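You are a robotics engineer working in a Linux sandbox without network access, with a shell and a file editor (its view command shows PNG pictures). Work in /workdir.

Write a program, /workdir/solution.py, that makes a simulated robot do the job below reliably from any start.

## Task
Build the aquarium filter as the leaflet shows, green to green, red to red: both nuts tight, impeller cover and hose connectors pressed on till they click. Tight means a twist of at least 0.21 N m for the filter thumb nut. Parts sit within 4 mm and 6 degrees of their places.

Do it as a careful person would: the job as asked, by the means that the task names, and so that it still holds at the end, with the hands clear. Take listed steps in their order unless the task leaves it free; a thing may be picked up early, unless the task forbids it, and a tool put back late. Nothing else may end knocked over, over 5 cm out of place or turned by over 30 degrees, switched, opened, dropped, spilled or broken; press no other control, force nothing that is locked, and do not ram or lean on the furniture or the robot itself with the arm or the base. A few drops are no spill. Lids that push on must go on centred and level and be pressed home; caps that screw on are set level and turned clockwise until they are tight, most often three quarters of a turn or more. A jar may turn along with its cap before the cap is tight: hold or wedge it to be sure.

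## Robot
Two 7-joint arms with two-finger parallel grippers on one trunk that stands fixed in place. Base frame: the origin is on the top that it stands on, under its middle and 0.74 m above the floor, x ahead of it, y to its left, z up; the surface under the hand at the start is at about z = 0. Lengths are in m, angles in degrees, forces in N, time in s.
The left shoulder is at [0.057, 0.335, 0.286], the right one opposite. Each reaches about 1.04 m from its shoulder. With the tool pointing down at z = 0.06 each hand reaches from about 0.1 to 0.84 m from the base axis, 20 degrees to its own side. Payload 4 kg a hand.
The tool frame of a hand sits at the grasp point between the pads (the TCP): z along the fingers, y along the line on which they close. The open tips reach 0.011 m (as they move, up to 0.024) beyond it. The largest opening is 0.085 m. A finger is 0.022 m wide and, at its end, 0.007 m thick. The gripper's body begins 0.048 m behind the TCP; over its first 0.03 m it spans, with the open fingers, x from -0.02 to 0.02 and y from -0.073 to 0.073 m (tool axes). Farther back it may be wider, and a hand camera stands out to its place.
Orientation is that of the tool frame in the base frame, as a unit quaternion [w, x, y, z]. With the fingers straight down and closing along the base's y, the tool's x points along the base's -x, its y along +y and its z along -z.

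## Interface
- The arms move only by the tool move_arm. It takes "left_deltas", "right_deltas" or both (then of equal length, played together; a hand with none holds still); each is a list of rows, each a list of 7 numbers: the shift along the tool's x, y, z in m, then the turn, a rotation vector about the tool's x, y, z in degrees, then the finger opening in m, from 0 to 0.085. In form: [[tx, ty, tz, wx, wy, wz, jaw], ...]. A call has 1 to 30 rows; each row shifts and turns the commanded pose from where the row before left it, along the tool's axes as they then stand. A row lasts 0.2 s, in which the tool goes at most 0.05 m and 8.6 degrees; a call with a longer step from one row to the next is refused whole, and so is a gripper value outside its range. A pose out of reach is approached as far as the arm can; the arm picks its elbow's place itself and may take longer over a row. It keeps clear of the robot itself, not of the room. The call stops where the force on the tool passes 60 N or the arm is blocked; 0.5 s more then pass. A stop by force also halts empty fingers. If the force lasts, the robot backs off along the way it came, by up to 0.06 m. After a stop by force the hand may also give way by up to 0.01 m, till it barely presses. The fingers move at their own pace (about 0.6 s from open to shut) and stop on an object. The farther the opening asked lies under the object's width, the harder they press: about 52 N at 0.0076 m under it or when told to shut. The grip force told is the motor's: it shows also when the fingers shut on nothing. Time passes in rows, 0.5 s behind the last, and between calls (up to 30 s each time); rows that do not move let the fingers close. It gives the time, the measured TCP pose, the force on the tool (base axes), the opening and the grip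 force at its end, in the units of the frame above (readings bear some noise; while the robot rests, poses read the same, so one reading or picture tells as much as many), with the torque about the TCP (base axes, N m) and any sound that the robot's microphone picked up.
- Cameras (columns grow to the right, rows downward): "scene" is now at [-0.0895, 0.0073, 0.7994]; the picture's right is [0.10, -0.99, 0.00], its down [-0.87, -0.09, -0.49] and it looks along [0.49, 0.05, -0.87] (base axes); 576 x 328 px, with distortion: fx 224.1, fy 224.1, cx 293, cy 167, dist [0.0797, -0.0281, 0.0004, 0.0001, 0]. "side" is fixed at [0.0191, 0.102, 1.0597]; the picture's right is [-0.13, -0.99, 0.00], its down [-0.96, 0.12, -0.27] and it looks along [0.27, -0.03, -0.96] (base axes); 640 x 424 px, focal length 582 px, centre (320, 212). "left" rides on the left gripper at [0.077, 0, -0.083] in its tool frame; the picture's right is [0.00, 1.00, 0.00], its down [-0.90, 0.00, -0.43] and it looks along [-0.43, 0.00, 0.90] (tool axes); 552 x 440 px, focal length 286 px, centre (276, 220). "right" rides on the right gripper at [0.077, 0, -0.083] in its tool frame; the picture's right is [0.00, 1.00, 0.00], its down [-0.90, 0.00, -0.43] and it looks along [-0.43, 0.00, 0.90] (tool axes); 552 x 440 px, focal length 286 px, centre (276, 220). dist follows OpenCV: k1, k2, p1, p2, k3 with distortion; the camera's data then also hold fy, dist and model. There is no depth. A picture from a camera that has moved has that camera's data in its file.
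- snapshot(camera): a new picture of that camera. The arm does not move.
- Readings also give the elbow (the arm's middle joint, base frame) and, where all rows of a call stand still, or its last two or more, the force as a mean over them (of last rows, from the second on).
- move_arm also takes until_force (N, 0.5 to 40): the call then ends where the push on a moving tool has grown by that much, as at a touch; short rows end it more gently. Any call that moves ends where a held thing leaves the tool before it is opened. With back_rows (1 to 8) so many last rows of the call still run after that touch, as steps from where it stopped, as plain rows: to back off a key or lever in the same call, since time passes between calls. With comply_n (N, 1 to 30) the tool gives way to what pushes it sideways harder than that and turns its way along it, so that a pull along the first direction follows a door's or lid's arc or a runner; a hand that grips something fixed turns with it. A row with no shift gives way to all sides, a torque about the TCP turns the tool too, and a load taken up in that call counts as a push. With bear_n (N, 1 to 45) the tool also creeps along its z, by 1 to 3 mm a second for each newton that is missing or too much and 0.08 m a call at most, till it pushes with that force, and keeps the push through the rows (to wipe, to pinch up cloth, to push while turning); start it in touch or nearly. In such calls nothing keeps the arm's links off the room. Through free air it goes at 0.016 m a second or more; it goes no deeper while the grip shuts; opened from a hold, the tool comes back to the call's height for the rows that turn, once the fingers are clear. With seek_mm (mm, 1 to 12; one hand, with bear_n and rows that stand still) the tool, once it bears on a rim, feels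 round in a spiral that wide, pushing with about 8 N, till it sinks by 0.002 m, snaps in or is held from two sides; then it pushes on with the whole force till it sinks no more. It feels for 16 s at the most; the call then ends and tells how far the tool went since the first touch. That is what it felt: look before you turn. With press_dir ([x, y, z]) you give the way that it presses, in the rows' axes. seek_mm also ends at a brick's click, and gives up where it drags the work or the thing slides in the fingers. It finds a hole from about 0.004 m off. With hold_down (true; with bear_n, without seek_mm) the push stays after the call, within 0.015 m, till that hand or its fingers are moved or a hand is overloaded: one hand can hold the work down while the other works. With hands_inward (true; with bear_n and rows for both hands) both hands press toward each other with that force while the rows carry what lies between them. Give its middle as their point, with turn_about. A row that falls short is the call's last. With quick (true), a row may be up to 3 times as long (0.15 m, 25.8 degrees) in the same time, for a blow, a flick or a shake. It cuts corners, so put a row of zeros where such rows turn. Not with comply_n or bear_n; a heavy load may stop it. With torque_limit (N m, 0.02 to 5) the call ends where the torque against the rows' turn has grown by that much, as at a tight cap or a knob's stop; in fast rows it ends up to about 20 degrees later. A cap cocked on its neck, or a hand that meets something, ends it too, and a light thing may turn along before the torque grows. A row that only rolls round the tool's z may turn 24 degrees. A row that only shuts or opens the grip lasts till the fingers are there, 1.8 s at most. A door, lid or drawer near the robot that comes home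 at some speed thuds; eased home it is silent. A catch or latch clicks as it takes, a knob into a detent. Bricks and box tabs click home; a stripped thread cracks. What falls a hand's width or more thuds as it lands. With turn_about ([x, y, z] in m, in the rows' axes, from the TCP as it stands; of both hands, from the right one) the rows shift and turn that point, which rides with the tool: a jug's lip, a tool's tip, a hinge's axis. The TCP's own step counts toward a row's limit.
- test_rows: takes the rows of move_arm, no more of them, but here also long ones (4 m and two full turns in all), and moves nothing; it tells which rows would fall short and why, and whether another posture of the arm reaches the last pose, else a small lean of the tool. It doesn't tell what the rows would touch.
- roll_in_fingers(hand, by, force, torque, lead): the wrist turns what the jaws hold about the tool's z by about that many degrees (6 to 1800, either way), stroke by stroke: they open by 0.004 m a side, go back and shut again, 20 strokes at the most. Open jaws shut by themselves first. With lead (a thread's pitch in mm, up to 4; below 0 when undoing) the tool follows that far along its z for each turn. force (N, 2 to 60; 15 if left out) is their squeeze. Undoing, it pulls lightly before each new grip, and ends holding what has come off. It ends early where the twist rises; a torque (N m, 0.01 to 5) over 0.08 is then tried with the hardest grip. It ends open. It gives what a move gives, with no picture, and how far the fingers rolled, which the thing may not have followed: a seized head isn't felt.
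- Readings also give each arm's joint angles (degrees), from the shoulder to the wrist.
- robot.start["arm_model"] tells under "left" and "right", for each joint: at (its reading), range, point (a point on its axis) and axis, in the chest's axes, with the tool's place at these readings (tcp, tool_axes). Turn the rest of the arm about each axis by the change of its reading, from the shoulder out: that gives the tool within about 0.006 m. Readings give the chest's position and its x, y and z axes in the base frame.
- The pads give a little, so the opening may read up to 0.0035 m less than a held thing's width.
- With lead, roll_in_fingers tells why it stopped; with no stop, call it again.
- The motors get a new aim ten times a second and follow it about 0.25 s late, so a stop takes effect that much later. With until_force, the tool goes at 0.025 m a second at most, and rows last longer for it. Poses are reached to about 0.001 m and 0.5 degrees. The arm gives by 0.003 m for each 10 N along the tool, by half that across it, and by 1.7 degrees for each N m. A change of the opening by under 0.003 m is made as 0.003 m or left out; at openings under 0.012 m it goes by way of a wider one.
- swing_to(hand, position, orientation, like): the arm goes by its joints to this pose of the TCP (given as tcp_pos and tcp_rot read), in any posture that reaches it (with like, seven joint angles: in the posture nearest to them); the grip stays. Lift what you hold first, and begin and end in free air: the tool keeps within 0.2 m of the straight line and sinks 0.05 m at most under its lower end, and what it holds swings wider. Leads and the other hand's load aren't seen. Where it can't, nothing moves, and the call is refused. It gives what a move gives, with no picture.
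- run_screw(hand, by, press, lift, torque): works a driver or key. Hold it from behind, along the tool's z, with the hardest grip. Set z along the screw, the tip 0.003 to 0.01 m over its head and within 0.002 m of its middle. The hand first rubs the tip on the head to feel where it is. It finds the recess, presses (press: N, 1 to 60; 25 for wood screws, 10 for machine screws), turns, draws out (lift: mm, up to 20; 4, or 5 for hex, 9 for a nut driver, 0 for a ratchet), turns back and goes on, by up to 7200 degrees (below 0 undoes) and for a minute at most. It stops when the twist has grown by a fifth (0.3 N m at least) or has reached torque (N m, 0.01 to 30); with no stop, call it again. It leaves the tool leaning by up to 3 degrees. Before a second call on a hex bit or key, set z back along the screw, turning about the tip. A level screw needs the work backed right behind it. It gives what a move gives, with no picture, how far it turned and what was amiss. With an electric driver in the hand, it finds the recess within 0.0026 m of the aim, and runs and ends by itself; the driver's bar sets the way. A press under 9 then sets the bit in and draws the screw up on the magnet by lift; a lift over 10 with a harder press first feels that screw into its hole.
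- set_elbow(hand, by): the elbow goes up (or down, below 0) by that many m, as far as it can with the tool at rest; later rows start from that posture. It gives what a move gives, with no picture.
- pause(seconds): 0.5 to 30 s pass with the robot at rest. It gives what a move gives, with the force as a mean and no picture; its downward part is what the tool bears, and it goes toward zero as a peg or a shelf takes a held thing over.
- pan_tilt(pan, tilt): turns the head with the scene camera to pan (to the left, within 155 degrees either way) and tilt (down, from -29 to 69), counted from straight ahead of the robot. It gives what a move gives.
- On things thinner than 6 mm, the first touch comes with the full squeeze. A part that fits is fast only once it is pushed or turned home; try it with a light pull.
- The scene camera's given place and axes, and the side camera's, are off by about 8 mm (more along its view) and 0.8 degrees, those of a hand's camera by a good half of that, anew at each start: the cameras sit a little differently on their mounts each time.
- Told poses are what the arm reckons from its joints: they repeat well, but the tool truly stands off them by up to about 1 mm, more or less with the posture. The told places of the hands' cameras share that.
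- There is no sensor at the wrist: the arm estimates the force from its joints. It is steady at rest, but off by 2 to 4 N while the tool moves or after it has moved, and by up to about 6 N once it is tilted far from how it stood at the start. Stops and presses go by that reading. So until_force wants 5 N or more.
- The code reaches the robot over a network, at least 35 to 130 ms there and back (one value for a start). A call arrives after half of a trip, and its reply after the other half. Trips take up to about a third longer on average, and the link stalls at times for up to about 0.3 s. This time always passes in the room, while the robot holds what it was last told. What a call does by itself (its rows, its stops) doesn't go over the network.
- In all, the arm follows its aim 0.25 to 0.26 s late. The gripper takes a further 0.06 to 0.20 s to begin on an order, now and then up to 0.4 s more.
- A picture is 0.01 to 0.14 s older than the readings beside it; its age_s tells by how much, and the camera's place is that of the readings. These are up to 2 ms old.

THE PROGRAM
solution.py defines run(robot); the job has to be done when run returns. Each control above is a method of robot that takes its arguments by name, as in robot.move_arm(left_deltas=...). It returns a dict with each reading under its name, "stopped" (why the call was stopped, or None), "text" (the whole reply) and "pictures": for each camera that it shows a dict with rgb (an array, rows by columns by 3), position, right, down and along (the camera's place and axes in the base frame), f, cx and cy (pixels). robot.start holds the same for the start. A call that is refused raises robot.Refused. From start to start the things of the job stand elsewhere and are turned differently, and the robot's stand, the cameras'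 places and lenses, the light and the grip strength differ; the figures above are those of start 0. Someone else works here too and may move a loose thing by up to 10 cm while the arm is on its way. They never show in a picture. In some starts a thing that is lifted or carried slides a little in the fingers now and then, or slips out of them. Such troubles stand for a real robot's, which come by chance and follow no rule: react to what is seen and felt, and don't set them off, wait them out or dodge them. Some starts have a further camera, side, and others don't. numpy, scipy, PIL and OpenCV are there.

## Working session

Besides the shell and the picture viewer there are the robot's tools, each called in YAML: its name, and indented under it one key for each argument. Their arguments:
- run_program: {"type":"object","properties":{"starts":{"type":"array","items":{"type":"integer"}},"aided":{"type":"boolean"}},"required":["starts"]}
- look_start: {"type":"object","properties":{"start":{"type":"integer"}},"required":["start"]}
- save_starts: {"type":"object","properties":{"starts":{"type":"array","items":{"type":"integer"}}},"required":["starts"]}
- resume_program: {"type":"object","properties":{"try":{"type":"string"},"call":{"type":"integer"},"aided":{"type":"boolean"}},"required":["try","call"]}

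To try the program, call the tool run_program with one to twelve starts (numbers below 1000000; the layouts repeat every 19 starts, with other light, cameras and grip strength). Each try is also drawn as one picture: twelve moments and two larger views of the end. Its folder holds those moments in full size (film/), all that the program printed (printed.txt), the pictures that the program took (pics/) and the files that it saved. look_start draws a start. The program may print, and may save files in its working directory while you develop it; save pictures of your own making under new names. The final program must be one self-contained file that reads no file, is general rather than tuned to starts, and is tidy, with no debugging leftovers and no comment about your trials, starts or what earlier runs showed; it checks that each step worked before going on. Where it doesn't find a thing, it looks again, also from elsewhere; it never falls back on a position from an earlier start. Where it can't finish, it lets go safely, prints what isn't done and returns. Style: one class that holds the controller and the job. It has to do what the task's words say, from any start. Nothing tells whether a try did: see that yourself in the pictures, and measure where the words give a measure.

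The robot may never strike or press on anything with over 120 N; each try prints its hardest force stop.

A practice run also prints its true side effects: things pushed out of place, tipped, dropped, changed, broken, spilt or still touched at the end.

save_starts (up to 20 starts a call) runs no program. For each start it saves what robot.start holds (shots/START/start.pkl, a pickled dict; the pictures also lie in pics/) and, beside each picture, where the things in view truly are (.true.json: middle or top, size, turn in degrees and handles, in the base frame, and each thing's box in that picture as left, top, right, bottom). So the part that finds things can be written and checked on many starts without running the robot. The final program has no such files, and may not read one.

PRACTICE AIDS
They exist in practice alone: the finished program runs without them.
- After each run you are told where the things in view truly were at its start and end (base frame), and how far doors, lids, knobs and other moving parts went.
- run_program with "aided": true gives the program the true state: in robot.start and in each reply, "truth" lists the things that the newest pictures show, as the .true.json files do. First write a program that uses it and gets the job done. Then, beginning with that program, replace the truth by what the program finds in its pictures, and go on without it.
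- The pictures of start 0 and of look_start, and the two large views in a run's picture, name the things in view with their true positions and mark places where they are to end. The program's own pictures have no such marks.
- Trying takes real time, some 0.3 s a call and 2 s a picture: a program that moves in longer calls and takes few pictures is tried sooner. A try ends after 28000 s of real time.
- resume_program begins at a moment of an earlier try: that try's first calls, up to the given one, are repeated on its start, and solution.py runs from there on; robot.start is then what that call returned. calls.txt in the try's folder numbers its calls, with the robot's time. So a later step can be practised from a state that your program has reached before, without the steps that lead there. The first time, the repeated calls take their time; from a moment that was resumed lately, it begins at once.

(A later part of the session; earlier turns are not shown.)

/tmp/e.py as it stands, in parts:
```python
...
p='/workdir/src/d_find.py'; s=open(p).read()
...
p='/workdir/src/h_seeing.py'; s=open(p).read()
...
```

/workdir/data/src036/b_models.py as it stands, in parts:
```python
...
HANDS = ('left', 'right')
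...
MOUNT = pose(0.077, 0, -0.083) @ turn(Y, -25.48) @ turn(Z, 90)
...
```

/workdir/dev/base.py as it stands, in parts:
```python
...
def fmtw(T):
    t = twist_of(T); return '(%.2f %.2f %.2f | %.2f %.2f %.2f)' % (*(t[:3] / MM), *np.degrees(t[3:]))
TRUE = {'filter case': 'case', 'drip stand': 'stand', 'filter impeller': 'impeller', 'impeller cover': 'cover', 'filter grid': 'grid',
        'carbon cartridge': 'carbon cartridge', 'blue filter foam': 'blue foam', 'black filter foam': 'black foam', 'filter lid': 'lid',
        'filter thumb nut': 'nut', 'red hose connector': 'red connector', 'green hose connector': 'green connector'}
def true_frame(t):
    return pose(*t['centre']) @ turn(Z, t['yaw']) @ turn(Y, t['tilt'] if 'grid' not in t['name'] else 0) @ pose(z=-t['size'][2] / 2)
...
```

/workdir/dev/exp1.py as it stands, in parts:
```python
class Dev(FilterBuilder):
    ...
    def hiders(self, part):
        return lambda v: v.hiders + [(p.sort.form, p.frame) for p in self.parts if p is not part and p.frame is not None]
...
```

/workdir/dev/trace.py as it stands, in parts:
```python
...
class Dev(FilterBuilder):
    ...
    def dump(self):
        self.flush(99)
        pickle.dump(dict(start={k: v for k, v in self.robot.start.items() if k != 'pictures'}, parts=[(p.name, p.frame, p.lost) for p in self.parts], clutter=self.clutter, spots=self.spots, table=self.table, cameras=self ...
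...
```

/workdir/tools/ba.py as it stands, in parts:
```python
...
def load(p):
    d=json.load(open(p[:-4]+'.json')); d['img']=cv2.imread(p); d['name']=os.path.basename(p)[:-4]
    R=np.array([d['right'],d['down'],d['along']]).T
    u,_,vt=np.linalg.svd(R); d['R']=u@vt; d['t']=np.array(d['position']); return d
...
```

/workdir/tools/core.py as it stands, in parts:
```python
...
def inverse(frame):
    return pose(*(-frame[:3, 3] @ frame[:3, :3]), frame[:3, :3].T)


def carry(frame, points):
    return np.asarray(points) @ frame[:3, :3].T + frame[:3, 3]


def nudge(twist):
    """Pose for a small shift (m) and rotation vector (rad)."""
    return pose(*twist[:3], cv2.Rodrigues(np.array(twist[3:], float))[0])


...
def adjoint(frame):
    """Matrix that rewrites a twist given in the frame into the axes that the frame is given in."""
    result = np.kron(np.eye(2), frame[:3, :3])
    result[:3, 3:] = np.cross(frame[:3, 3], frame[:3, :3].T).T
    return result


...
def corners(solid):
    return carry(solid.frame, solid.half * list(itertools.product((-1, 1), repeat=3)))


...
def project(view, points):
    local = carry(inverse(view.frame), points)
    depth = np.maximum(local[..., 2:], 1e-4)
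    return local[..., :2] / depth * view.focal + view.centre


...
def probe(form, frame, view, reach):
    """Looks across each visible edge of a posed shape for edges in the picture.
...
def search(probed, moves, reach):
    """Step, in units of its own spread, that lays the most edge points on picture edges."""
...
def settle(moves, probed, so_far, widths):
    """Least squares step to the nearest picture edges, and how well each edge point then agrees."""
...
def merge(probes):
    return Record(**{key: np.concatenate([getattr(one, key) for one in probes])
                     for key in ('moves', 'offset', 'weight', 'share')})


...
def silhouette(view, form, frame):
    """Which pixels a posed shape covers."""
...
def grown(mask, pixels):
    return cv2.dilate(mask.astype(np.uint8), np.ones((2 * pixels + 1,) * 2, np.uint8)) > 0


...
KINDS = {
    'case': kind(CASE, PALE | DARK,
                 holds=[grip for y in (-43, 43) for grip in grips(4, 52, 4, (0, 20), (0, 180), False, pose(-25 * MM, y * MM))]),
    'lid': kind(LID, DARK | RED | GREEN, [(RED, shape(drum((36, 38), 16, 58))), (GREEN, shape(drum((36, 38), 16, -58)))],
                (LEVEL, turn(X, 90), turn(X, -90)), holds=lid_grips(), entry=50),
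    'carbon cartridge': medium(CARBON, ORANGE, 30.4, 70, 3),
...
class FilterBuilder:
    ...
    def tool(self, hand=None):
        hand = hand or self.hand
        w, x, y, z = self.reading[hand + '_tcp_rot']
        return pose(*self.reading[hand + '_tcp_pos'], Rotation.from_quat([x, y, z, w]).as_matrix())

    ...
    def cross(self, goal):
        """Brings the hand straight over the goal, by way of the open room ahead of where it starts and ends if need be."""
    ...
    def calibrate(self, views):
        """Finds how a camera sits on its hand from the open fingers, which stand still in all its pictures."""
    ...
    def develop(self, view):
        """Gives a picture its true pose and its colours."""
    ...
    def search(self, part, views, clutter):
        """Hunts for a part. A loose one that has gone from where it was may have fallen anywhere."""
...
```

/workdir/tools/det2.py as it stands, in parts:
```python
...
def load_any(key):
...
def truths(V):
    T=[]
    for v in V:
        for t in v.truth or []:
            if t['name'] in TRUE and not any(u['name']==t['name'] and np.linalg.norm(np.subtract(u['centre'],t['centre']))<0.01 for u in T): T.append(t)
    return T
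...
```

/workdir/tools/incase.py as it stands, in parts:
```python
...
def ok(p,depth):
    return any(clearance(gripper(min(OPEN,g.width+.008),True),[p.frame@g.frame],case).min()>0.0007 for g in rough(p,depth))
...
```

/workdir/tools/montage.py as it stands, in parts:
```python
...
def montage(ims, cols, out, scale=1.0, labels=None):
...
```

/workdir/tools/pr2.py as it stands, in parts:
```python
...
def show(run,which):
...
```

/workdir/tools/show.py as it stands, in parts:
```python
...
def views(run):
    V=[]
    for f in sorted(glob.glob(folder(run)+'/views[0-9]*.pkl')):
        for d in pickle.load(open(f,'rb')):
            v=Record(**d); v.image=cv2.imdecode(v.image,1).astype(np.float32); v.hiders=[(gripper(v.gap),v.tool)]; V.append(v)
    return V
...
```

```bash
cd /workdir && cat tools/sv.py tools/show.py tools/det2.py; grep -E "snap|swing|test|pause" runs/037_start1026/log.txt | sed -n 27,56p | cut -c1-170
```

```text
# survey of a run, offline
from lib import *
import show
_src=open('/workdir/dev/base.py').read(); exec(_src[_src.index('def fmt('):_src.index('class Spy')])
def survey_views(run):
    st=show.load(run); b=FilterBuilder(Record(start=st['start'])); V=[]
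    for f in sorted(glob.glob(show.folder(run)+'/views[0-9]*.pkl'))[:2]:
        for d in pickle.load(open(f,'rb')):
            v=Record(**d)
            if v.tool[2,3]>0.41 and v.n<66: v.image=cv2.imdecode(v.image,1).astype(np.float32); V.append(v)
    return b,V[:18]
PAL={0:(0,0,0),KNOWN:(90,0,90),WOOD:(90,150,200),DARK:(60,60,60),PALE:(230,230,230),BLUE:(255,80,0),GREEN:(0,200,0),TEAL:(170,170,0),RED:(0,0,255),ORANGE:(0,120,255),YELLOW:(0,255,255)}
def paint(c):
    o=np.zeros(c.shape+(3,),np.uint8)
    for k,x in PAL.items(): o[c==k]=x
    return o
from lib import *
def folder(run): return sorted(glob.glob(f'/workdir/runs/{run}*'))[-1]
def load(run): return pickle.load(open(folder(run)+'/state.pkl','rb'))
def views(run):
    V=[]
    for f in sorted(glob.glob(folder(run)+'/views[0-9]*.pkl')):
        for d in pickle.load(open(f,'rb')):
            v=Record(**d); v.image=cv2.imdecode(v.image,1).astype(np.float32); v.hiders=[(gripper(v.gap),v.tool)]; V.append(v)
    return V
def overlay(v,scale=1.7,crop=None,notes=None):
    items=v.notes if notes is None else notes
    im=np.clip(v.image[...,::-1],0,255)/255.; im=(255*im**(1/1.3)).astype(np.uint8)
    x0,y0,x1,y1=crop or (0,0,552,440)
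    im=cv2.warpAffine(im,np.array([[scale,0,-x0*scale],[0,scale,-y0*scale]],float),(int((x1-x0)*scale),int((y1-y0)*scale)),flags=cv2.INTER_CUBIC)
    for k,(form,frame) in enumerate(items):
        p=probe(form,frame,Record(**{**vars(v),'hiders':v.hiders+[o for j,o in enumerate(items) if j!=k and o[0] is not form]}),2)
        if p is None: continue
        for q,w in zip(p.pixels,(p.weight*(np.abs(p.offset)<0.8)).max(1)): cv2.circle(im,tuple(np.rint((q-[x0,y0])*scale*16).astype(int)),14,(0,255,0) if w>0.4 else (255,0,255),-1,cv2.LINE_AA,4)
    return im
if __name__=='__main__':
    ims=[];labels=[]; run=sys.argv[1]; V=views(run); sc=float(sys.argv[3]); crop=eval(os.environ.get('CROP','None'))
    for a in sys.argv[4:]:
        if 'start' in a: run=a; V=views(run); continue
        n=int(a); v=min(V,key=lambda v:abs(v.n-abs(n))); ims.append(overlay(v,sc,crop,[] if n<0 else None)); labels.append(f'{run[4:]} #{v.n}')
    montage(ims,int(sys.argv[2]),'/workdir/view/a.png',1,labels)
# survey detection scores on all recorded surveys: true part's score, and the best wrong one
from sv import *
import time, re
def load_any(key):
    if key.startswith('010'):
        d=pickle.load(open(glob.glob(f'/workdir/runs/{key}/survey.pkl')[-1],'rb')); b=FilterBuilder(Record(start=d['start'])); V=[]
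        for e in d['views']:
            v=Record(**e); v.image=cv2.imdecode(v.image,1).astype(np.float32)
            v.body=np.concatenate([b.mast(),b.pedestals()]+[beads(forward(b.chains[h],v.joints[h])[1][1:6],0.05) for h in HANDS]); V.append(v)
        return b,V
    return survey_views(key)

_src=open('/workdir/dev/base.py').read(); exec(_src[_src.index('TRUE = {'):_src.index('class Spy')])
def truths(V):
    T=[]
    for v in V:
        for t in v.truth or []:
            if t['name'] in TRUE and not any(u['name']==t['name'] and np.linalg.norm(np.subtract(u['centre'],t['centre']))<0.01 for u in T): T.append(t)
    return T
if __name__=='__main__':
  for key in sys.argv[1:]:
    b,V=load_any(key); b.tour=lambda hand,goals:[v for v in V if v.hand==hand]; out=[]; _hunt=core.hunt
    def spy(sort,views,*a):
        f=_hunt(sort,views,*a); out.append((sort,f)); return f
    core.hunt=spy; t0=time.process_time(); b.survey(); core.hunt=_hunt; T=truths(V); txt=''
    for p,(s,f) in zip(b.parts,out):
        if not f: txt+=' %s:LOST'%p.name[:5]; continue
        c=carry(f.frame,s.middle if p.name not in('case','stand') else [0,0,0.06 if p.name=='case' else 0.013]); e=min([np.linalg.norm(c-t['centre'])/MM for t in T if TRUE[t['name']]==p.name],default=-1)
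        txt+=' %s %.2f/%.0f%s'%(p.name[:3],f.score,e,'!!!' if e>5 else '')
    print(key[4:],txt,'%.0fs'%(time.process_time()-t0),flush=True)
   #29 t66 pause r {'seconds': 0.5} -> [250.3, -120.1, 420.1] F [0.9, 0.1, 0.6] M [0.14, 0.19, -0.12] gap 85.2 0N   
   #30 snap right
   #31 t74 swing_to r {'position': [0.15, -0.72, 0.42]} -> [149.6, -719.9, 420.1] F [1.0, -1.5, 1.6] M [0.21, 0.18, -0.09] gap 85.2 0N   
   #32 t78 swing_to l {'position': [0.25, 0.65, 0.42]} -> [249.8, 649.4, 420.0] F [-1.2, 1.0, -0.9] M [-0.3, -0.14, -0.05] gap 85.2 0N   
   #33 t79 pause l {'seconds': 0.5} -> [249.7, 649.6, 419.9] F [-1.1, 1.0, -0.8] M [-0.3, -0.14, -0.05] gap 85.2 0N   
   #34 snap left
   #35 t84 swing_to l {'position': [0.35, 0.7, 0.42]} -> [350.4, 700.2, 420.0] F [-1.6, -0.5, -1.7] M [-0.02, -0.19, 0.0] gap 85.2 0N   
   #36 t85 pause l {'seconds': 0.5} -> [350.2, 700.2, 420.2] F [-1.6, -0.5, -1.7] M [-0.01, -0.19, 0.01] gap 85.2 0N   
   #37 snap left
   #38 t92 swing_to l {'position': [0.3, 0.45, 0.42]} -> [299.9, 450.0, 419.6] F [0.5, 0.7, 0.1] M [-0.14, 0.03, -0.08] gap 85.2 0N   
   #39 t93 pause l {'seconds': 0.5} -> [299.8, 450.0, 419.7] F [0.6, 0.7, 0.0] M [-0.15, 0.04, -0.07] gap 85.2 0N   
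   #40 snap left
   #41 t102 swing_to l {'position': [0.3, 0.38, 0.42]} -> [300.2, 380.0, 419.8] F [0.2, 0.7, -1.2] M [-0.07, 0.01, -0.12] gap 85.2 0N   
   #42 t103 pause l {'seconds': 0.5} -> [300.3, 380.1, 419.8] F [0.3, 0.7, -1.1] M [-0.07, 0.02, -0.11] gap 85.2 0N   
   #43 snap left
   #44 t106 swing_to l {'position': [0.55, 0.45, 0.42]} -> [550.2, 450.5, 419.5] F [-1.9, -0.6, -0.1] M [0.1, -0.16, 0.14] gap 85.2 0N   
   #45 t107 pause l {'seconds': 0.5} -> [549.9, 450.2, 419.9] F [-1.8, -0.5, 0.1] M [0.09, -0.12, 0.12] gap 85.2 0N   
   #46 snap left
   #47 t110 swing_to l {'position': [0.55, 0.12, 0.42]} -> [549.7, 119.5, 419.2] F [0.3, 1.3, -0.6] M [-0.3, 0.04, -0.05] gap 85.2 0N   
   #48 t111 pause l {'seconds': 0.5} -> [549.9, 120.1, 419.5] F [0.3, 1.5, -0.6] M [-0.31, 0.04, -0.05] gap 85.2 0N   
   #49 snap left
   #50 t114 swing_to l {'position': [0.25, 0.12, 0.42]} -> [249.6, 120.2, 419.7] F [0.5, -0.1, 0.7] M [-0.04, 0.05, -0.03] gap 85.2 0N   
   #51 t115 pause l {'seconds': 0.5} -> [250.0, 120.1, 419.7] F [0.5, -0.1, 0.7] M [-0.04, 0.04, -0.04] gap 85.2 0N   
   #52 snap left
   #53 t120 swing_to l {'position': [0.35, 0.0, 0.42]} -> [349.7, 0.1, 419.9] F [0.3, 0.1, -1.3] M [-0.03, 0.0, -0.05] gap 85.2 0N   
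   #54 t121 pause l {'seconds': 0.5} -> [349.8, 0.1, 419.6] F [0.3, 0.1, -1.3] M [-0.02, -0.01, -0.05] gap 85.2 0N   
   #55 snap left
   #56 t127 swing_to l {'position': [0.25, 0.12, 0.42]} -> [249.5, 120.2, 420.1] F [0.6, -0.9, 0.2] M [0.08, -0.08, -0.04] gap 85.2 0N   
   #57 t128 pause l {'seconds': 0.5} -> [249.7, 120.1, 420.1] F [0.6, -1.0, 0.2] M [0.09, -0.07, -0.04] gap 85.2 0N   
   #58 snap left
```

```bash
cd /workdir/tools && cat > t.py <<'E'
from det2 import *
V=[v for v in show.views('037_start1026') if v.hand=='left' and v.n<60]; T=truths(V)
ims=[]
for v in V:
    im=cv2.resize(np.uint8(v.image[...,::-1]),None,fx=2,fy=2,interpolation=cv2.INTER_CUBIC)
    for t in T:
        n=TRUE[t['name']]
        if n in('grid','carbon cartridge','black foam','blue foam'):
            F=true_frame(t)
            for s in KINDS[n].form.solids[:1]:
                for q in project(v,carry(F,corners(s))): cv2.circle(im,tuple(np.rint(q*2+.5).astype(int)),2,(255,0,255),-1)
    c=project(v,np.array([[.37,.32,.04]]))[0]*2; 
    ims.append(cv2.warpAffine(im,np.float32([[1,0,220-c[0]],[0,1,190-c[1]]]),(440,380)))
montage(ims,3,'/workdir/view/a.png',1,[str(v.n) for v in V])
E
OMP_NUM_THREADS=1 python3 t.py
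```

```text
(no output)
```

View /workdir/view/a.png

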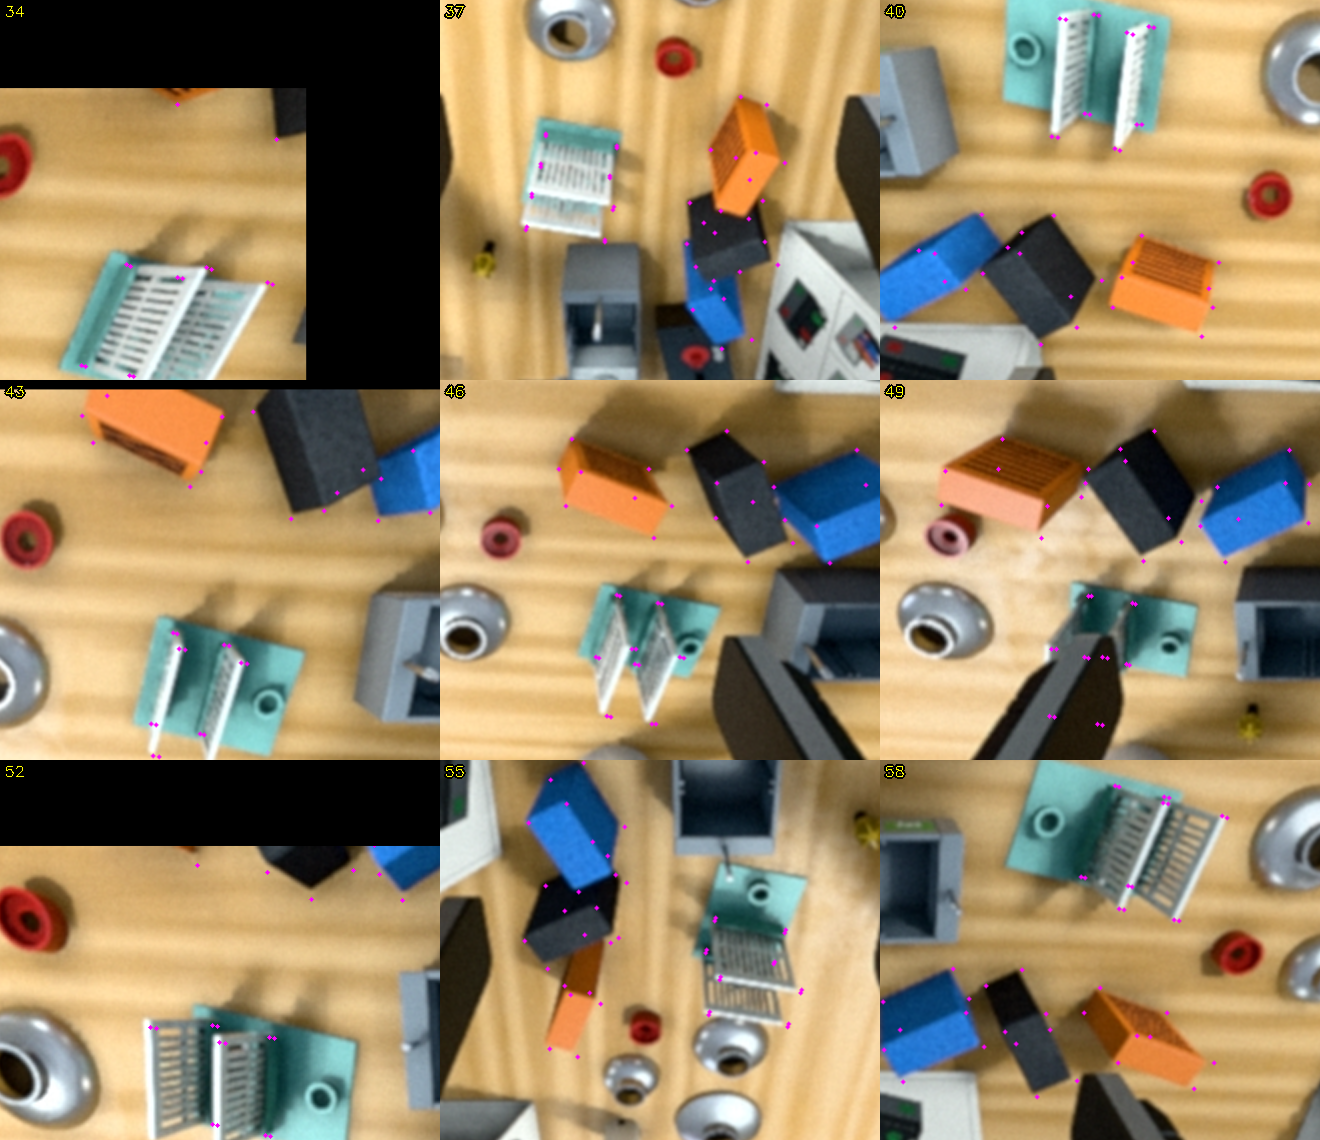

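```bash
cd /workdir && cat runs/037_start1026/pics/044_left.json | tr -d ' \n'; echo; grep -l dist runs/*/pics/000_left.json runs/*/pics/000_right.json shots/*/pics/*left.json 2>/dev/null | head; cat src/c_fit.py; grep -n "PADS\|MOUNT" -A1 src/b_models.py | head -40; cat tools/cal1.py | head -60
```

```text
{"position":[0.3269,0.6502,0.5022],"right":[-0.0014,-1.0,-0.0037],"down":[-0.9011,-0.0003,0.4337],"along":[-0.4337,0.0039,-0.9011],"f":286.2,"cx":276.0,"cy":220.0,"age_s":0.024}


# ---------------------------------------------------------------- fitting shapes to pictures

def project(view, points):
    local = carry(inverse(view.frame), points)
    depth = np.maximum(local[..., 2:], 1e-4)
    return local[..., :2] / depth * view.focal + view.centre


def sample(image, pixels, outside=0.0):
    """Bilinear values of an image at an array of (column, row) places."""
    flat = pixels.reshape(-1, pixels.shape[-2], 2).astype(np.float32)
    values = cv2.remap(image, flat, None, cv2.INTER_LINEAR, borderValue=(outside,) * 3)
    return values.reshape(pixels.shape[:-1] + image.shape[2:])


def visible(view, points):
    """Which points lie inside the picture with nothing known in front of them."""
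    pixels, eye, middle = project(view, points), view.frame[:3, 3], points.mean(0)
    shown = ((pixels > 4) & (pixels < 2 * view.centre - 4)).all(1)
    sight = np.linspace(eye, middle, 30)
    for form, frame in view.hiders:
        back = inverse(frame)
        near = carry(back, sight)
        off = np.maximum(form.corners.min(0) - near, near - form.corners.max(0)).max(1).min()
        if shown.any() and off < np.ptp(points, axis=0).max():
            shown[shown] = ~hidden(form, carry(back, points[shown]), carry(back, eye), 0.5 * MM)
    return shown


def probe(form, frame, view, reach):
    """Looks across each visible edge of a posed shape for edges in the picture.

    Gives how far (pixels) each edge point moves across its edge for a twist of the shape in its own
    frame, and for each half pixel up to the reach the weight and exact offset of a picture edge.
    A crease between two faces in view often shows no contrast, so it has half the share of an outline.
    """
    to_camera = inverse(view.frame) @ frame
    edges = edges_from(form, inverse(to_camera)[:3, 3])
    edges = edges[visible(view, carry(frame, edges[:, 0]))]
    if not len(edges):
        return None
    pixels, local = project(view, carry(frame, edges[:, 0])), carry(to_camera, edges[:, 0])
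    lens = np.concatenate([np.broadcast_to(np.eye(2), (len(local), 2, 2)), -local[:, :2, None] / local[:, 2:, None]], 2)
    lens = lens * view.focal / local[:, 2:, None] @ to_camera[:3, :3]
    along = (lens @ np.cross(edges[:, 1], edges[:, 2])[..., None])[..., 0]
    length = np.linalg.norm(along, axis=1, keepdims=True) + 1e-9
    along /= length
    across = along[:, ::-1] * (1, -1)
    shift = np.einsum('ni,nij->nj', across, lens)
    crease = np.einsum('nij,nj->ni', edges[:, 1:] @ to_camera[:3, :3].T, local).max(1) < -0.03 * local[:, 2]
    offsets = np.arange(-reach - 1, reach + 1.1, 0.5)
    line = pixels[:, None] + offsets[:, None] * across[:, None]
    profile = sum(sample(view.image, line + step * along[:, None]) for step in (-1, 0, 1)) / 3
    slope = np.linalg.norm(profile[:, 2:] - profile[:, :-2], axis=2)
    before, here, after = slope[:, :-2], slope[:, 1:-1], slope[:, 2:]
    peak = (here > before) & (here >= after)
    exact = offsets[2:-2] + np.where(peak, 0.25 * (before - after) / np.minimum(before + after - 2 * here, -1e-6), 0)
    return Record(moves=np.c_[shift, np.cross(edges[:, 0], shift)], across=across, offset=exact, pixels=pixels,
                  weight=peak * here ** 2 / (here ** 2 + EDGE_CONTRAST ** 2),
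                  share=np.minimum(1, length[:, 0] * form.step / 3) * np.where(crease, 0.5, 1))


def search(probed, moves, reach):
    """Step, in units of its own spread, that lays the most edge points on picture edges."""
    rng = np.random.default_rng(0)
    pick = rng.permutation(len(moves))[:500]
    moves, share, weight = np.float32(moves[pick]), probed.share[pick], np.float32(probed.weight[pick])

    def rate(steps, blur):
        bell = np.exp(-0.5 * (np.arange(-8, 9) / 2 / blur) ** 2, dtype=np.float32)
        padded = np.pad(weight, ((0, 0), (8, 8)))
        field = np.max([value * padded[:, k:k + weight.shape[1]] for k, value in enumerate(bell)], 0)
        field[:, [0, -1]] = field.mean()
        bins = np.clip(2 * (np.float32(steps) @ moves.T + reach) + 0.5, 0, field.shape[1] - 1).astype(np.int32)
        return field[np.arange(len(moves)), bins] @ share / share.sum() - 0.004 * (steps ** 2).sum(-1)

    steps, seeds = 1.2 * rng.normal(size=(2500, moves.shape[1])), []
    steps = steps[np.argsort(-rate(steps, 1.8))]
    while len(seeds) < 12 and len(steps):
        seeds.append(steps[0])
        steps = steps[np.linalg.norm((steps - steps[0]) * np.std(moves, 0), axis=1) > 1.5]
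    best = np.array(seeds)
    for blur, size in ((1.4, 0.35), (1.0, 0.17), (0.7, 0.08)):
        trials = best[:, None] + size * rng.normal(size=(len(best), 80, moves.shape[1]))
        trials[:, 0] = best
        scores = rate(trials, blur)
        best = trials[np.arange(len(best)), scores.argmax(1)]
    return best[scores.max(1).argmax()]


def settle(moves, probed, so_far, widths):
    """Least squares step to the nearest picture edges, and how well each edge point then agrees."""
    step, so_far = np.zeros(moves.shape[1]), np.pad(so_far, (0, moves.shape[1] - len(so_far)))
    for width in widths:
        near = probed.weight * np.exp(-0.5 * ((probed.offset - (moves @ step)[:, None]) / width) ** 2)
        total = near.sum(1)
        weight = probed.share * total / (total + 0.15)
        aim = (near * probed.offset).sum(1) / (total + 1e-9)
        step = np.linalg.solve((moves.T * weight) @ moves + np.eye(len(step)), moves.T @ (weight * aim) - so_far)
    return step, near.max(1)


def merge(probes):
    return Record(**{key: np.concatenate([getattr(one, key) for one in probes])
                     for key in ('moves', 'offset', 'weight', 'share')})


def fit(form, frame, views, freedom, reach=12):
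    """Moves a shape onto its edges in the views, which may each be a little off the others.

    The rows of freedom are the twists, in the shape's frame, that it may make, each as large as it is unsure.
    Gives the pose, the share of the edges that agree, and how many edge points were in view.
    """
    so_far = np.zeros(len(freedom))
    for widths in (None, (1.5, 1.2, 1.0), (1.0, 0.8, 0.7, 0.7)):
        placed = frame @ nudge(so_far @ freedom)
        probes = list(filter(None, (probe(form, placed, view, 4 if widths else reach) for view in views)))
        if not probes:
            return Record(frame=frame, score=0.0, count=0)
        probed = merge(probes)
        moves = probed.moves @ freedom.T
        if widths:
            slack = VIEW_SLACK * (len(probes) > 1) * block_diag(*[one.across for one in probes])
            step, agree = settle(np.c_[moves, slack], probed, so_far, widths)
        else:
            step = search(probed, moves, reach)
        so_far = so_far + step[:len(so_far)]
    count = probed.share.sum()
    return Record(frame=frame @ nudge(so_far @ freedom), score=agree @ probed.share / count, count=count)


def loose(frame, shift, spin, lift=0.0, tip=0.0):
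    """Freedom of a thing on a level top: shift and lift in m, spin and tip in degrees."""
    sizes = np.array([shift, shift, lift, *np.radians([tip, tip, spin])])
    return (np.kron(np.eye(2), frame[:3, :3]) * sizes[:, None])[sizes > 0]
13:MOUNT = pose(0.077, 0, -0.083) @ turn(Y, -25.48) @ turn(Z, 90)
14:MOUNT_DOUBT = np.diag([0.003, 0.003, 0.007, *np.radians([0.4] * 3)])
15-ARM_RADIUS, SHOULDER_RADIUS = 0.058, 0.07
--
62:PADS = lines(*[((x0, side * y0, z0), (x1, side * y1, z1)) for side in (-1, 1) for x0, y0, z0, x1, y1, z1 in (
63-    (-11, 43.05, -25, -11, 43.05, 4), (-5, 43.05, 10.9, 5, 43.05, 10.9), (11, 44.3, -25, 11, 44.3, 5),
from data import *
np.set_printoptions(suppress=True,linewidth=200)
LENS=np.diag([0.003,0.003,0.007,*np.radians([0.5]*3)])
SWAY=np.diag([3e-4]*3+[6e-4]*3)
def calib(views,frame,form=CASE,verbose=False):
    """case only"""
    n=len(views); free=loose(frame,0.002,1.5,0.0003)
    x=np.zeros(6+len(free)+6*n)
    for it,widths in enumerate([None,(3,2.5,2),(2,1.5,1.2),(1.2,1,1),(1,.8,.7,.7)]):
        P=[];M=[]
        T=frame@nudge(x[6:10]@free)
        for i,v in enumerate(views):
            v.frame=v.tool@nudge(x[10+6*i:16+6*i]@SWAY)@MOUNT@nudge(x[:6]@LENS)
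            p=probe(form,T,v,v.hiders,6 if widths else 20)
            if p is None: continue
            m=np.zeros((len(p.moves),len(x)))
            m[:,:6]=-p.moves@adjoint(inverse(T)@v.frame)@LENS.T
            m[:,6:10]=p.moves@free.T
            m[:,10+6*i:16+6*i]=-p.moves@adjoint(inverse(T)@v.tool)@SWAY.T
            P.append(p);M.append(m)
        pr=merge(P);M=np.concatenate(M)
        if widths is None: x[:10]+=search(M[:,:10],pr,20)
        else:
            st,ag,g=settle(M,pr,x,widths); x+=st
    for i,v in enumerate(views):
        v.frame=v.tool@nudge(x[10+6*i:16+6*i]@SWAY)@MOUNT@nudge(x[:6]@LENS)
    return Record(lens=x[:6]@LENS,frame=frame@nudge(x[6:10]@free),score=ag@pr.share/pr.share.sum(),sway=x[10:].reshape(-1,6),sd=np.sqrt(np.diag(np.linalg.inv(g)))[:6]@LENS)
if __name__=='__main__':
    out={}
    for s in RUNS:
        V=load(s); c=[t for t in truth(s) if t['name']=='filter case'][0]
        for h in('left','right'):
            vs=[v for v in V if v.hand==h]
            if sum(v.tag=='calib' for v in vs)<3: continue
            r=calib(vs,at(*c['centre'][:2],c['yaw']))
            print(s,h[0],np.round(r.lens[:3]*1e3,1),np.round(np.degrees(r.lens[3:]),2),'score %.2f'%r.score,'case',np.round((r.frame[:3,3]-[*c['centre'][:2],0])*1e3,1),round(heading(r.frame[:3,0])-c['yaw'],2),'sway',np.round(r.sway.std(0),1))
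            out[s,h]=(r,[v.frame for v in vs])
    print(np.round(r.sd[:3]*1e3,2),np.degrees(r.sd[3:]))
    pickle.dump(out,open('tools/cal1.pkl','wb'))
```

```bash
cd /workdir/tools && sed -n 60,68p ../src/b_models.py; cat > cal3.py <<'E'
# error of the pads calibration against the true part poses, per recorded survey -> data/cal3.pkl
from det2 import *
def reference(V,T,mount):
    D=np.diag([0.003,0.003,0.004,*np.radians([0.7]*3)]); x=np.zeros(6)
    for widths in [None,(2,1.5,1.2),(1.2,1,1),(1,.8,.7)]:
        P=[];M=[]
        for v in V:
            v.frame=v.tool@mount@nudge(x@D)
            for t in T:
                F=true_frame(t); p=probe(KINDS[TRUE[t['name']]].form,F,v,4 if widths else 8)
                if p: P.append(p); M.append(-p.moves@adjoint(inverse(F)@v.frame)@D.T)
        if not P: return None
        pr=merge(P);M=np.concatenate(M)
        if widths is None: x+=search(pr,M,8)
        else: st,ag=settle(M,pr,x,widths); x+=st
    return x@D,ag@pr.share/pr.share.sum(),pr.share.sum()
if __name__=='__main__':
  f='/workdir/data/cal3_%s.pkl'%os.environ.get('TAG',''); out={}
  for key in sys.argv[1:]:
    try: b,V=load_any(key)
    except Exception as e: continue
    T=[t for t in truths(V) if TRUE[t['name']] in('lid','carbon cartridge','blue foam','black foam','case') and t['tilt']<3]
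    for h in HANDS:
        W=[v for v in V if v.hand==h]
        if len(W)<5: continue
        c=b.cameras[h]=b.calibrate(W); [b.develop(v) for v in W]; r=reference(W,T,c.true)
        if r:
            print(key,h[0],'pads %.2f'%c.score,fmtw(inverse(MOUNT)@c.true),'err',fmtw(nudge(r[0])),'%.2f n%d'%r[1:],flush=True)
            out[key,h]=dict(ref=c.true@nudge(r[0]),n=r[2],images=[cv2.imencode('.png',np.uint8(v.image))[1] for v in W],focal=W[0].focal,centre=W[0].centre,gaps=[v.gap for v in W])
  pickle.dump(out,open(f,'wb'))
E
export OMP_NUM_THREADS=1; A=$(ls ../runs | grep -E "^0(37|30|32|26)"); B=$(ls ../runs | grep -E "^0(31|34|27|22|29|28)"); (TAG=a python3 cal3.py $A > /tmp/a.txt &  TAG=b python3 cal3.py $B > /tmp/b.txt; wait); cat /tmp/a.txt /tmp/b.txt | wc -l; cat /tmp/a.txt /tmp/b.txt | tr -d '()' | awk '{e=sqrt($17^2+$18^2); print e, $0}' | sort -rn | cut -d' ' -f2- | awk 'NR<=14 || NR%12==0'
```

```text
PADS = lines(*[((x0, side * y0, z0), (x1, side * y1, z1)) for side in (-1, 1) for x0, y0, z0, x1, y1, z1 in (
    (-11, 43.05, -25, -11, 43.05, 4), (-5, 43.05, 10.9, 5, 43.05, 10.9), (11, 44.3, -25, 11, 44.3, 5),
    (11, 49.55, -25, 11, 49.55, -5), (11, 45, -26.9, 11, 49, -26.9))])


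@functools.lru_cache
def gripper(gap, whole=False):
138
037_start1026 l pads 0.93 -0.68 0.43 -7.73 | -0.04 0.24 -0.18 err -1.66 -1.54 0.33 | -0.47 0.47 -0.38 0.58 n6194
034_start171 l pads 0.95 1.95 0.22 1.85 | 0.07 -0.33 0.14 err 0.94 2.62 -0.48 | 0.47 -0.44 0.09 0.64 n6208
032_start184 r pads 0.93 2.94 0.11 -3.17 | 0.28 0.22 -0.01 err 0.52 1.62 -0.19 | 0.53 -0.23 0.16 0.73 n7438
031_start184 r pads 0.94 2.95 0.12 -3.17 | 0.28 0.22 -0.00 err 0.20 1.36 -0.08 | 0.52 -0.20 0.15 0.72 n7439
030_start152 r pads 0.92 -0.13 0.45 6.59 | 0.15 -0.29 -0.17 err 1.64 0.32 2.48 | 0.35 -0.43 0.28 0.71 n4757
031_start170 l pads 0.91 -0.91 3.10 -4.15 | -0.14 0.03 0.13 err 0.32 1.06 2.07 | 0.44 -0.27 0.10 0.75 n4586
022_start96 l pads 0.97 -0.87 -3.94 -4.42 | -0.11 0.02 0.33 err 0.35 -1.63 0.73 | -0.45 -0.16 0.31 0.62 n6636
032_start185 l pads 0.95 0.51 0.48 -2.87 | -0.20 0.06 0.31 err 0.67 3.51 0.68 | 0.34 -0.31 0.11 0.64 n5075
030_start156 r pads 0.88 -2.03 2.17 3.46 | -0.10 0.22 0.04 err 1.01 0.59 0.93 | 0.31 -0.30 0.21 0.77 n6485
030_start160 l pads 0.97 4.45 -3.02 -9.00 | 0.24 0.08 -0.01 err -0.70 2.23 1.64 | 0.41 -0.06 0.01 0.63 n3967
030_start154 l pads 0.96 1.07 -3.86 -2.33 | -0.04 0.07 0.28 err 1.15 3.12 0.68 | 0.31 -0.25 -0.11 0.75 n808
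026_start111 l pads 0.88 1.09 1.92 6.59 | 0.00 0.07 -0.19 err 0.02 1.90 0.55 | 0.39 -0.06 -0.03 0.76 n4136
032_start198 l pads 0.97 2.56 2.99 -3.37 | 0.15 0.09 0.22 err 0.16 0.97 0.53 | 0.32 -0.21 0.18 0.75 n3874
031_start158 r pads 0.95 6.19 0.13 1.78 | 0.13 -0.39 -0.36 err 0.90 0.06 0.64 | 0.15 -0.35 0.18 0.68 n5586
029_start140 l pads 0.96 2.24 -1.52 -10.59 | 0.16 0.01 -0.53 err -0.88 1.47 1.75 | 0.32 0.09 -0.19 0.65 n5417
034_start171 r pads 0.95 0.86 -0.70 4.10 | -0.03 -0.02 0.00 err -0.07 1.87 -0.18 | 0.26 -0.13 0.31 0.69 n4562
028_start134 l pads 0.95 -2.36 1.09 -8.05 | 0.28 -0.22 0.13 err 0.17 0.43 -0.26 | 0.25 -0.09 0.10 0.62 n6197
028_start136 l pads 0.94 0.98 -2.73 1.90 | 0.09 0.36 0.36 err -0.00 -0.70 0.76 | -0.21 0.10 -0.09 0.56 n6280
030_start164 r pads 0.95 -3.12 0.72 5.59 | 0.01 0.06 0.14 err -1.13 0.67 1.62 | 0.00 0.21 0.07 0.56 n5296
031_start166 l pads 0.93 3.75 -0.38 9.40 | -0.20 0.51 -0.21 err 0.41 -0.53 1.30 | -0.19 -0.03 0.10 0.67 n5514
029_start143 r pads 0.96 1.83 -0.57 -9.68 | 0.00 -0.01 0.03 err 0.26 0.36 1.00 | -0.00 -0.16 0.13 0.73 n5837
026_start117 l pads 0.95 0.44 -3.44 1.22 | -0.01 0.14 -0.07 err 0.81 -0.29 -0.68 | -0.05 -0.12 0.07 0.68 n6216
022_start104 r pads 0.95 0.30 -2.80 -2.83 | 0.05 0.26 -0.03 err 0.34 -0.71 1.36 | -0.09 -0.04 -0.13 0.62 n6327
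031_start159 r pads 0.88 0.02 -2.13 8.05 | -0.19 0.20 -0.27 err 0.53 -0.19 0.85 | -0.04 -0.04 -0.06 0.77 n6095
```

```bash
cd /workdir/tools; python3 -c "import cv2,scipy; print(cv2.__version__, scipy.__version__, hasattr(cv2,'SIFT_create'))"; sed -n 1,30p ../src/b_models.py; cat > cal4.py <<'E'
from cal3 import *
from scipy.optimize import least_squares
REF={**pickle.load(open('../data/cal3_a.pkl','rb')),**pickle.load(open('../data/cal3_b.pkl','rb'))}
def pairs(W):
    finder=cv2.SIFT_create(); F=[]
    for v in W:
        k,d=finder.detectAndCompute(np.uint8(v.image),np.uint8(~grown(silhouette(v,*v.hiders[0]),3)))
        F.append((np.c_[(cv2.KeyPoint_convert(k)-OFF-v.centre)/v.focal,np.ones(len(k))],d))
    out=[]
    for i,j in itertools.combinations(range(len(W)),2):
        for a,b in cv2.BFMatcher().knnMatch(F[i][1],F[j][1],2):
            if a.distance<0.75*b.distance: out.append(([W[i].tool,W[j].tool],[F[i][0][a.queryIdx],F[j][0][a.trainIdx]]))
    return map(np.array,zip(*out))
OFF=float(os.environ.get('OFF',0.25))
def misses(mount,tools,rays):
    C=tools@mount; d=(C[...,:3,:3]@rays[...,None])[...,0]; d/=np.linalg.norm(d,axis=2,keepdims=True); base=C[:,1,:3,3]-C[:,0,:3,3]
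    n=np.cross(base[:,None],d)
    return (n[:,0]*d[:,1]).sum(1)/np.linalg.norm(n,axis=(1,2))*286
for key in sys.argv[1:]:
    b,V=load_any(key)
    for h in HANDS:
        if (key,h) not in REF: continue
        W=[v for v in V if v.hand==h]; c=b.cameras[h]=b.calibrate(W); [b.develop(v) for v in W]; t0=time.process_time()
        tools,rays=pairs(W); e=misses(c.true,tools,rays); ok=abs(e)<8; tools,rays=tools[ok],rays[ok]; txt=''
        for D in (np.diag([0,0,0,1,1,1])[3:]*np.radians(.3), np.diag([.001,.001,.001,*np.radians([.3]*3)])):
            r=least_squares(lambda x:np.r_[misses(nudge(x@D)@c.true,tools,rays),0.3*x],np.zeros(len(D)),loss='cauchy',f_scale=0.7); m=nudge(r.x@D)@c.true
            txt+=' %s %.2f'%(fmtw(inverse(c.true)@m),np.median(abs(r.fun)))
        print(key[4:],h[0],ok.sum(),'ref',fmtw(inverse(c.true)@REF[key,h]['ref']),'%.2f'%np.median(abs(e[ok])),txt,flush=True)
E
export OMP_NUM_THREADS=1; python3 cal4.py 037_start1026 034_start171 032_start184 030_start152 031_start170 022_start96 032_start185 026_start117 029_start143
```

```text
4.12.0 1.16.1 True


EDGE_CONTRAST = 8.0
VIEW_SLACK = 0.5
ELBOW_SWINGS = np.tile(np.arange(-60, 61, 10), 2)
LEVEL = np.eye(4)
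DOWN = pose(rotation=np.diag([-1.0, 1.0, -1.0]))
HANDS = ('left', 'right')
OTHER = {'left': 'right', 'right': 'left'}
PARKING = {'left': pose(0.15, 0.72, 0.42) @ turn(Z, -105) @ DOWN, 'right': pose(0.15, -0.72, 0.42) @ turn(Z, 105) @ DOWN}
OPEN = 0.085
BITE = 0.008
MOUNT = pose(0.077, 0, -0.083) @ turn(Y, -25.48) @ turn(Z, 90)
MOUNT_DOUBT = np.diag([0.003, 0.003, 0.007, *np.radians([0.4] * 3)])
ARM_RADIUS, SHOULDER_RADIUS = 0.058, 0.07
TRAVEL_HEIGHT = 0.2
SURVEY_HEIGHT = 0.42
SURVEY = [(0.25, 0.65, 180), (0.35, 0.7, -90), (0.3, 0.45, 0), (0.3, 0.38, 180), (0.55, 0.45, 180), (0.55, 0.12, 180),
          (0.25, 0.12, 180), (0.35, 0, 90), (0.25, 0.12, 0)]
GIVE, BOWING = 0.0003, 20
FLOOR, RIM = 0.006, 0.07
SNAP_ON = ('cover', 'red connector', 'green connector')
PITCH = 2
THREAD = 2150
TIGHT = 0.3
AWKWARD = 12
TRIES = 9
KNOWN, WOOD, DARK, PALE, RED, ORANGE, YELLOW, GREEN, TEAL, BLUE = 2 ** np.arange(10)
WOOD_COLOUR = np.array([205, 160, 95], np.float32)
CELL = 0.004
start1026 l 441 ref (-1.66 -1.54 0.33 | -0.47 0.47 -0.38) 1.40  (-1.06 -0.85 0.25 | -0.42 0.41 -0.38) 0.36 (-1.05 -1.59 0.05 | -0.50 0.41 -0.38) 0.35
start1026 r 399 ref (0.32 -0.05 2.05 | 0.03 0.08 -0.08) 0.50  (-0.33 -0.12 0.04 | -0.06 0.13 -0.15) 0.34 (-0.10 0.62 0.24 | 0.01 0.10 -0.15) 0.32
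start171 l 464 ref (0.94 2.62 -0.48 | 0.47 -0.44 0.09) 1.37  (1.03 0.21 -0.05 | 0.11 -0.46 0.30) 0.31 (1.40 -0.34 -0.14 | 0.05 -0.50 0.29) 0.29
start171 r 497 ref (-0.07 1.87 -0.18 | 0.26 -0.13 0.31) 0.70  (0.43 -0.04 0.02 | -0.02 -0.20 0.10) 0.36 (0.16 0.05 0.08 | -0.01 -0.18 0.10) 0.35
start184 l 231 ref (0.18 2.24 0.90 | 0.25 -0.16 -0.05) 0.94  (0.53 -0.10 0.04 | -0.05 -0.22 0.12) 0.49 (-0.46 0.33 0.23 | 0.00 -0.13 0.13) 0.48
start184 r 541 ref (0.52 1.62 -0.19 | 0.53 -0.23 0.16) 0.72  (0.50 0.74 -0.21 | 0.38 -0.21 0.15) 0.31 (-0.09 1.16 -0.02 | 0.43 -0.16 0.16) 0.31
start152 l 422 ref (1.44 -0.03 0.10 | -0.02 -0.36 0.27) 0.92  (0.73 -0.09 0.05 | -0.05 -0.31 0.20) 0.39 (0.99 0.67 0.33 | 0.01 -0.33 0.20) 0.39
start152 r 415 ref (1.64 0.32 2.48 | 0.35 -0.43 0.28) 0.81  (0.81 0.44 -0.15 | 0.25 -0.35 0.33) 0.36 (1.28 1.23 0.06 | 0.33 -0.40 0.33) 0.33
start170 l 259 ref (0.32 1.06 2.07 | 0.44 -0.27 0.10) 1.23  (0.76 0.59 -0.16 | 0.30 -0.32 0.25) 0.44 (1.63 -0.34 -0.46 | 0.21 -0.42 0.24) 0.44
start170 r 512 ref (-0.21 0.48 -0.79 | 0.08 -0.13 0.18) 0.59  (0.48 0.02 -0.01 | 0.01 -0.20 0.15) 0.31 (0.86 0.25 -0.10 | 0.03 -0.24 0.15) 0.30
start96 l 578 ref (0.35 -1.63 0.73 | -0.45 -0.16 0.31) 0.62  (0.50 -0.71 0.24 | -0.36 -0.19 0.20) 0.31 (-0.03 -0.63 0.20 | -0.36 -0.14 0.20) 0.30
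start96 r 499 ref (0.74 1.19 0.33 | 0.08 -0.27 0.26) 0.79  (0.71 -0.13 0.08 | -0.09 -0.24 0.40) 0.34 (-0.08 1.42 0.58 | 0.06 -0.17 0.39) 0.30
start185 l 443 ref (0.67 3.51 0.68 | 0.34 -0.31 0.11) 1.03  (0.87 -0.41 0.13 | -0.22 -0.33 0.42) 0.41 (0.68 -1.20 -0.00 | -0.29 -0.31 0.42) 0.40
start185 r 394 ref (-0.27 0.46 1.45 | 0.19 -0.04 -0.12) 0.48  (0.27 0.39 -0.13 | 0.20 -0.12 0.07) 0.32 (-0.93 1.60 0.29 | 0.34 -0.00 0.08) 0.29
start117 l 547 ref (0.81 -0.29 -0.68 | -0.05 -0.12 0.07) 0.44  (0.18 -0.14 0.05 | -0.07 -0.08 0.04) 0.36 (-0.48 -0.32 0.02 | -0.09 -0.01 0.03) 0.35
start117 r 365 ref (-0.05 -0.17 2.26 | -0.10 -0.04 -0.07) 0.51  (0.14 -0.39 0.10 | -0.20 -0.08 -0.01) 0.29 (-0.04 0.70 0.47 | -0.08 -0.07 -0.01) 0.27
start143 l 443 ref (0.23 -0.37 0.77 | -0.11 -0.13 0.15) 0.61  (0.44 -0.27 0.09 | -0.14 -0.16 0.18) 0.35 (0.08 -1.06 -0.17 | -0.21 -0.13 0.18) 0.33
start143 r 481 ref (0.26 0.36 1.00 | -0.00 -0.16 0.13) 0.69  (0.50 -0.26 0.09 | -0.13 -0.21 0.11) 0.29 (0.45 0.67 0.31 | -0.03 -0.21 0.11) 0.28
```

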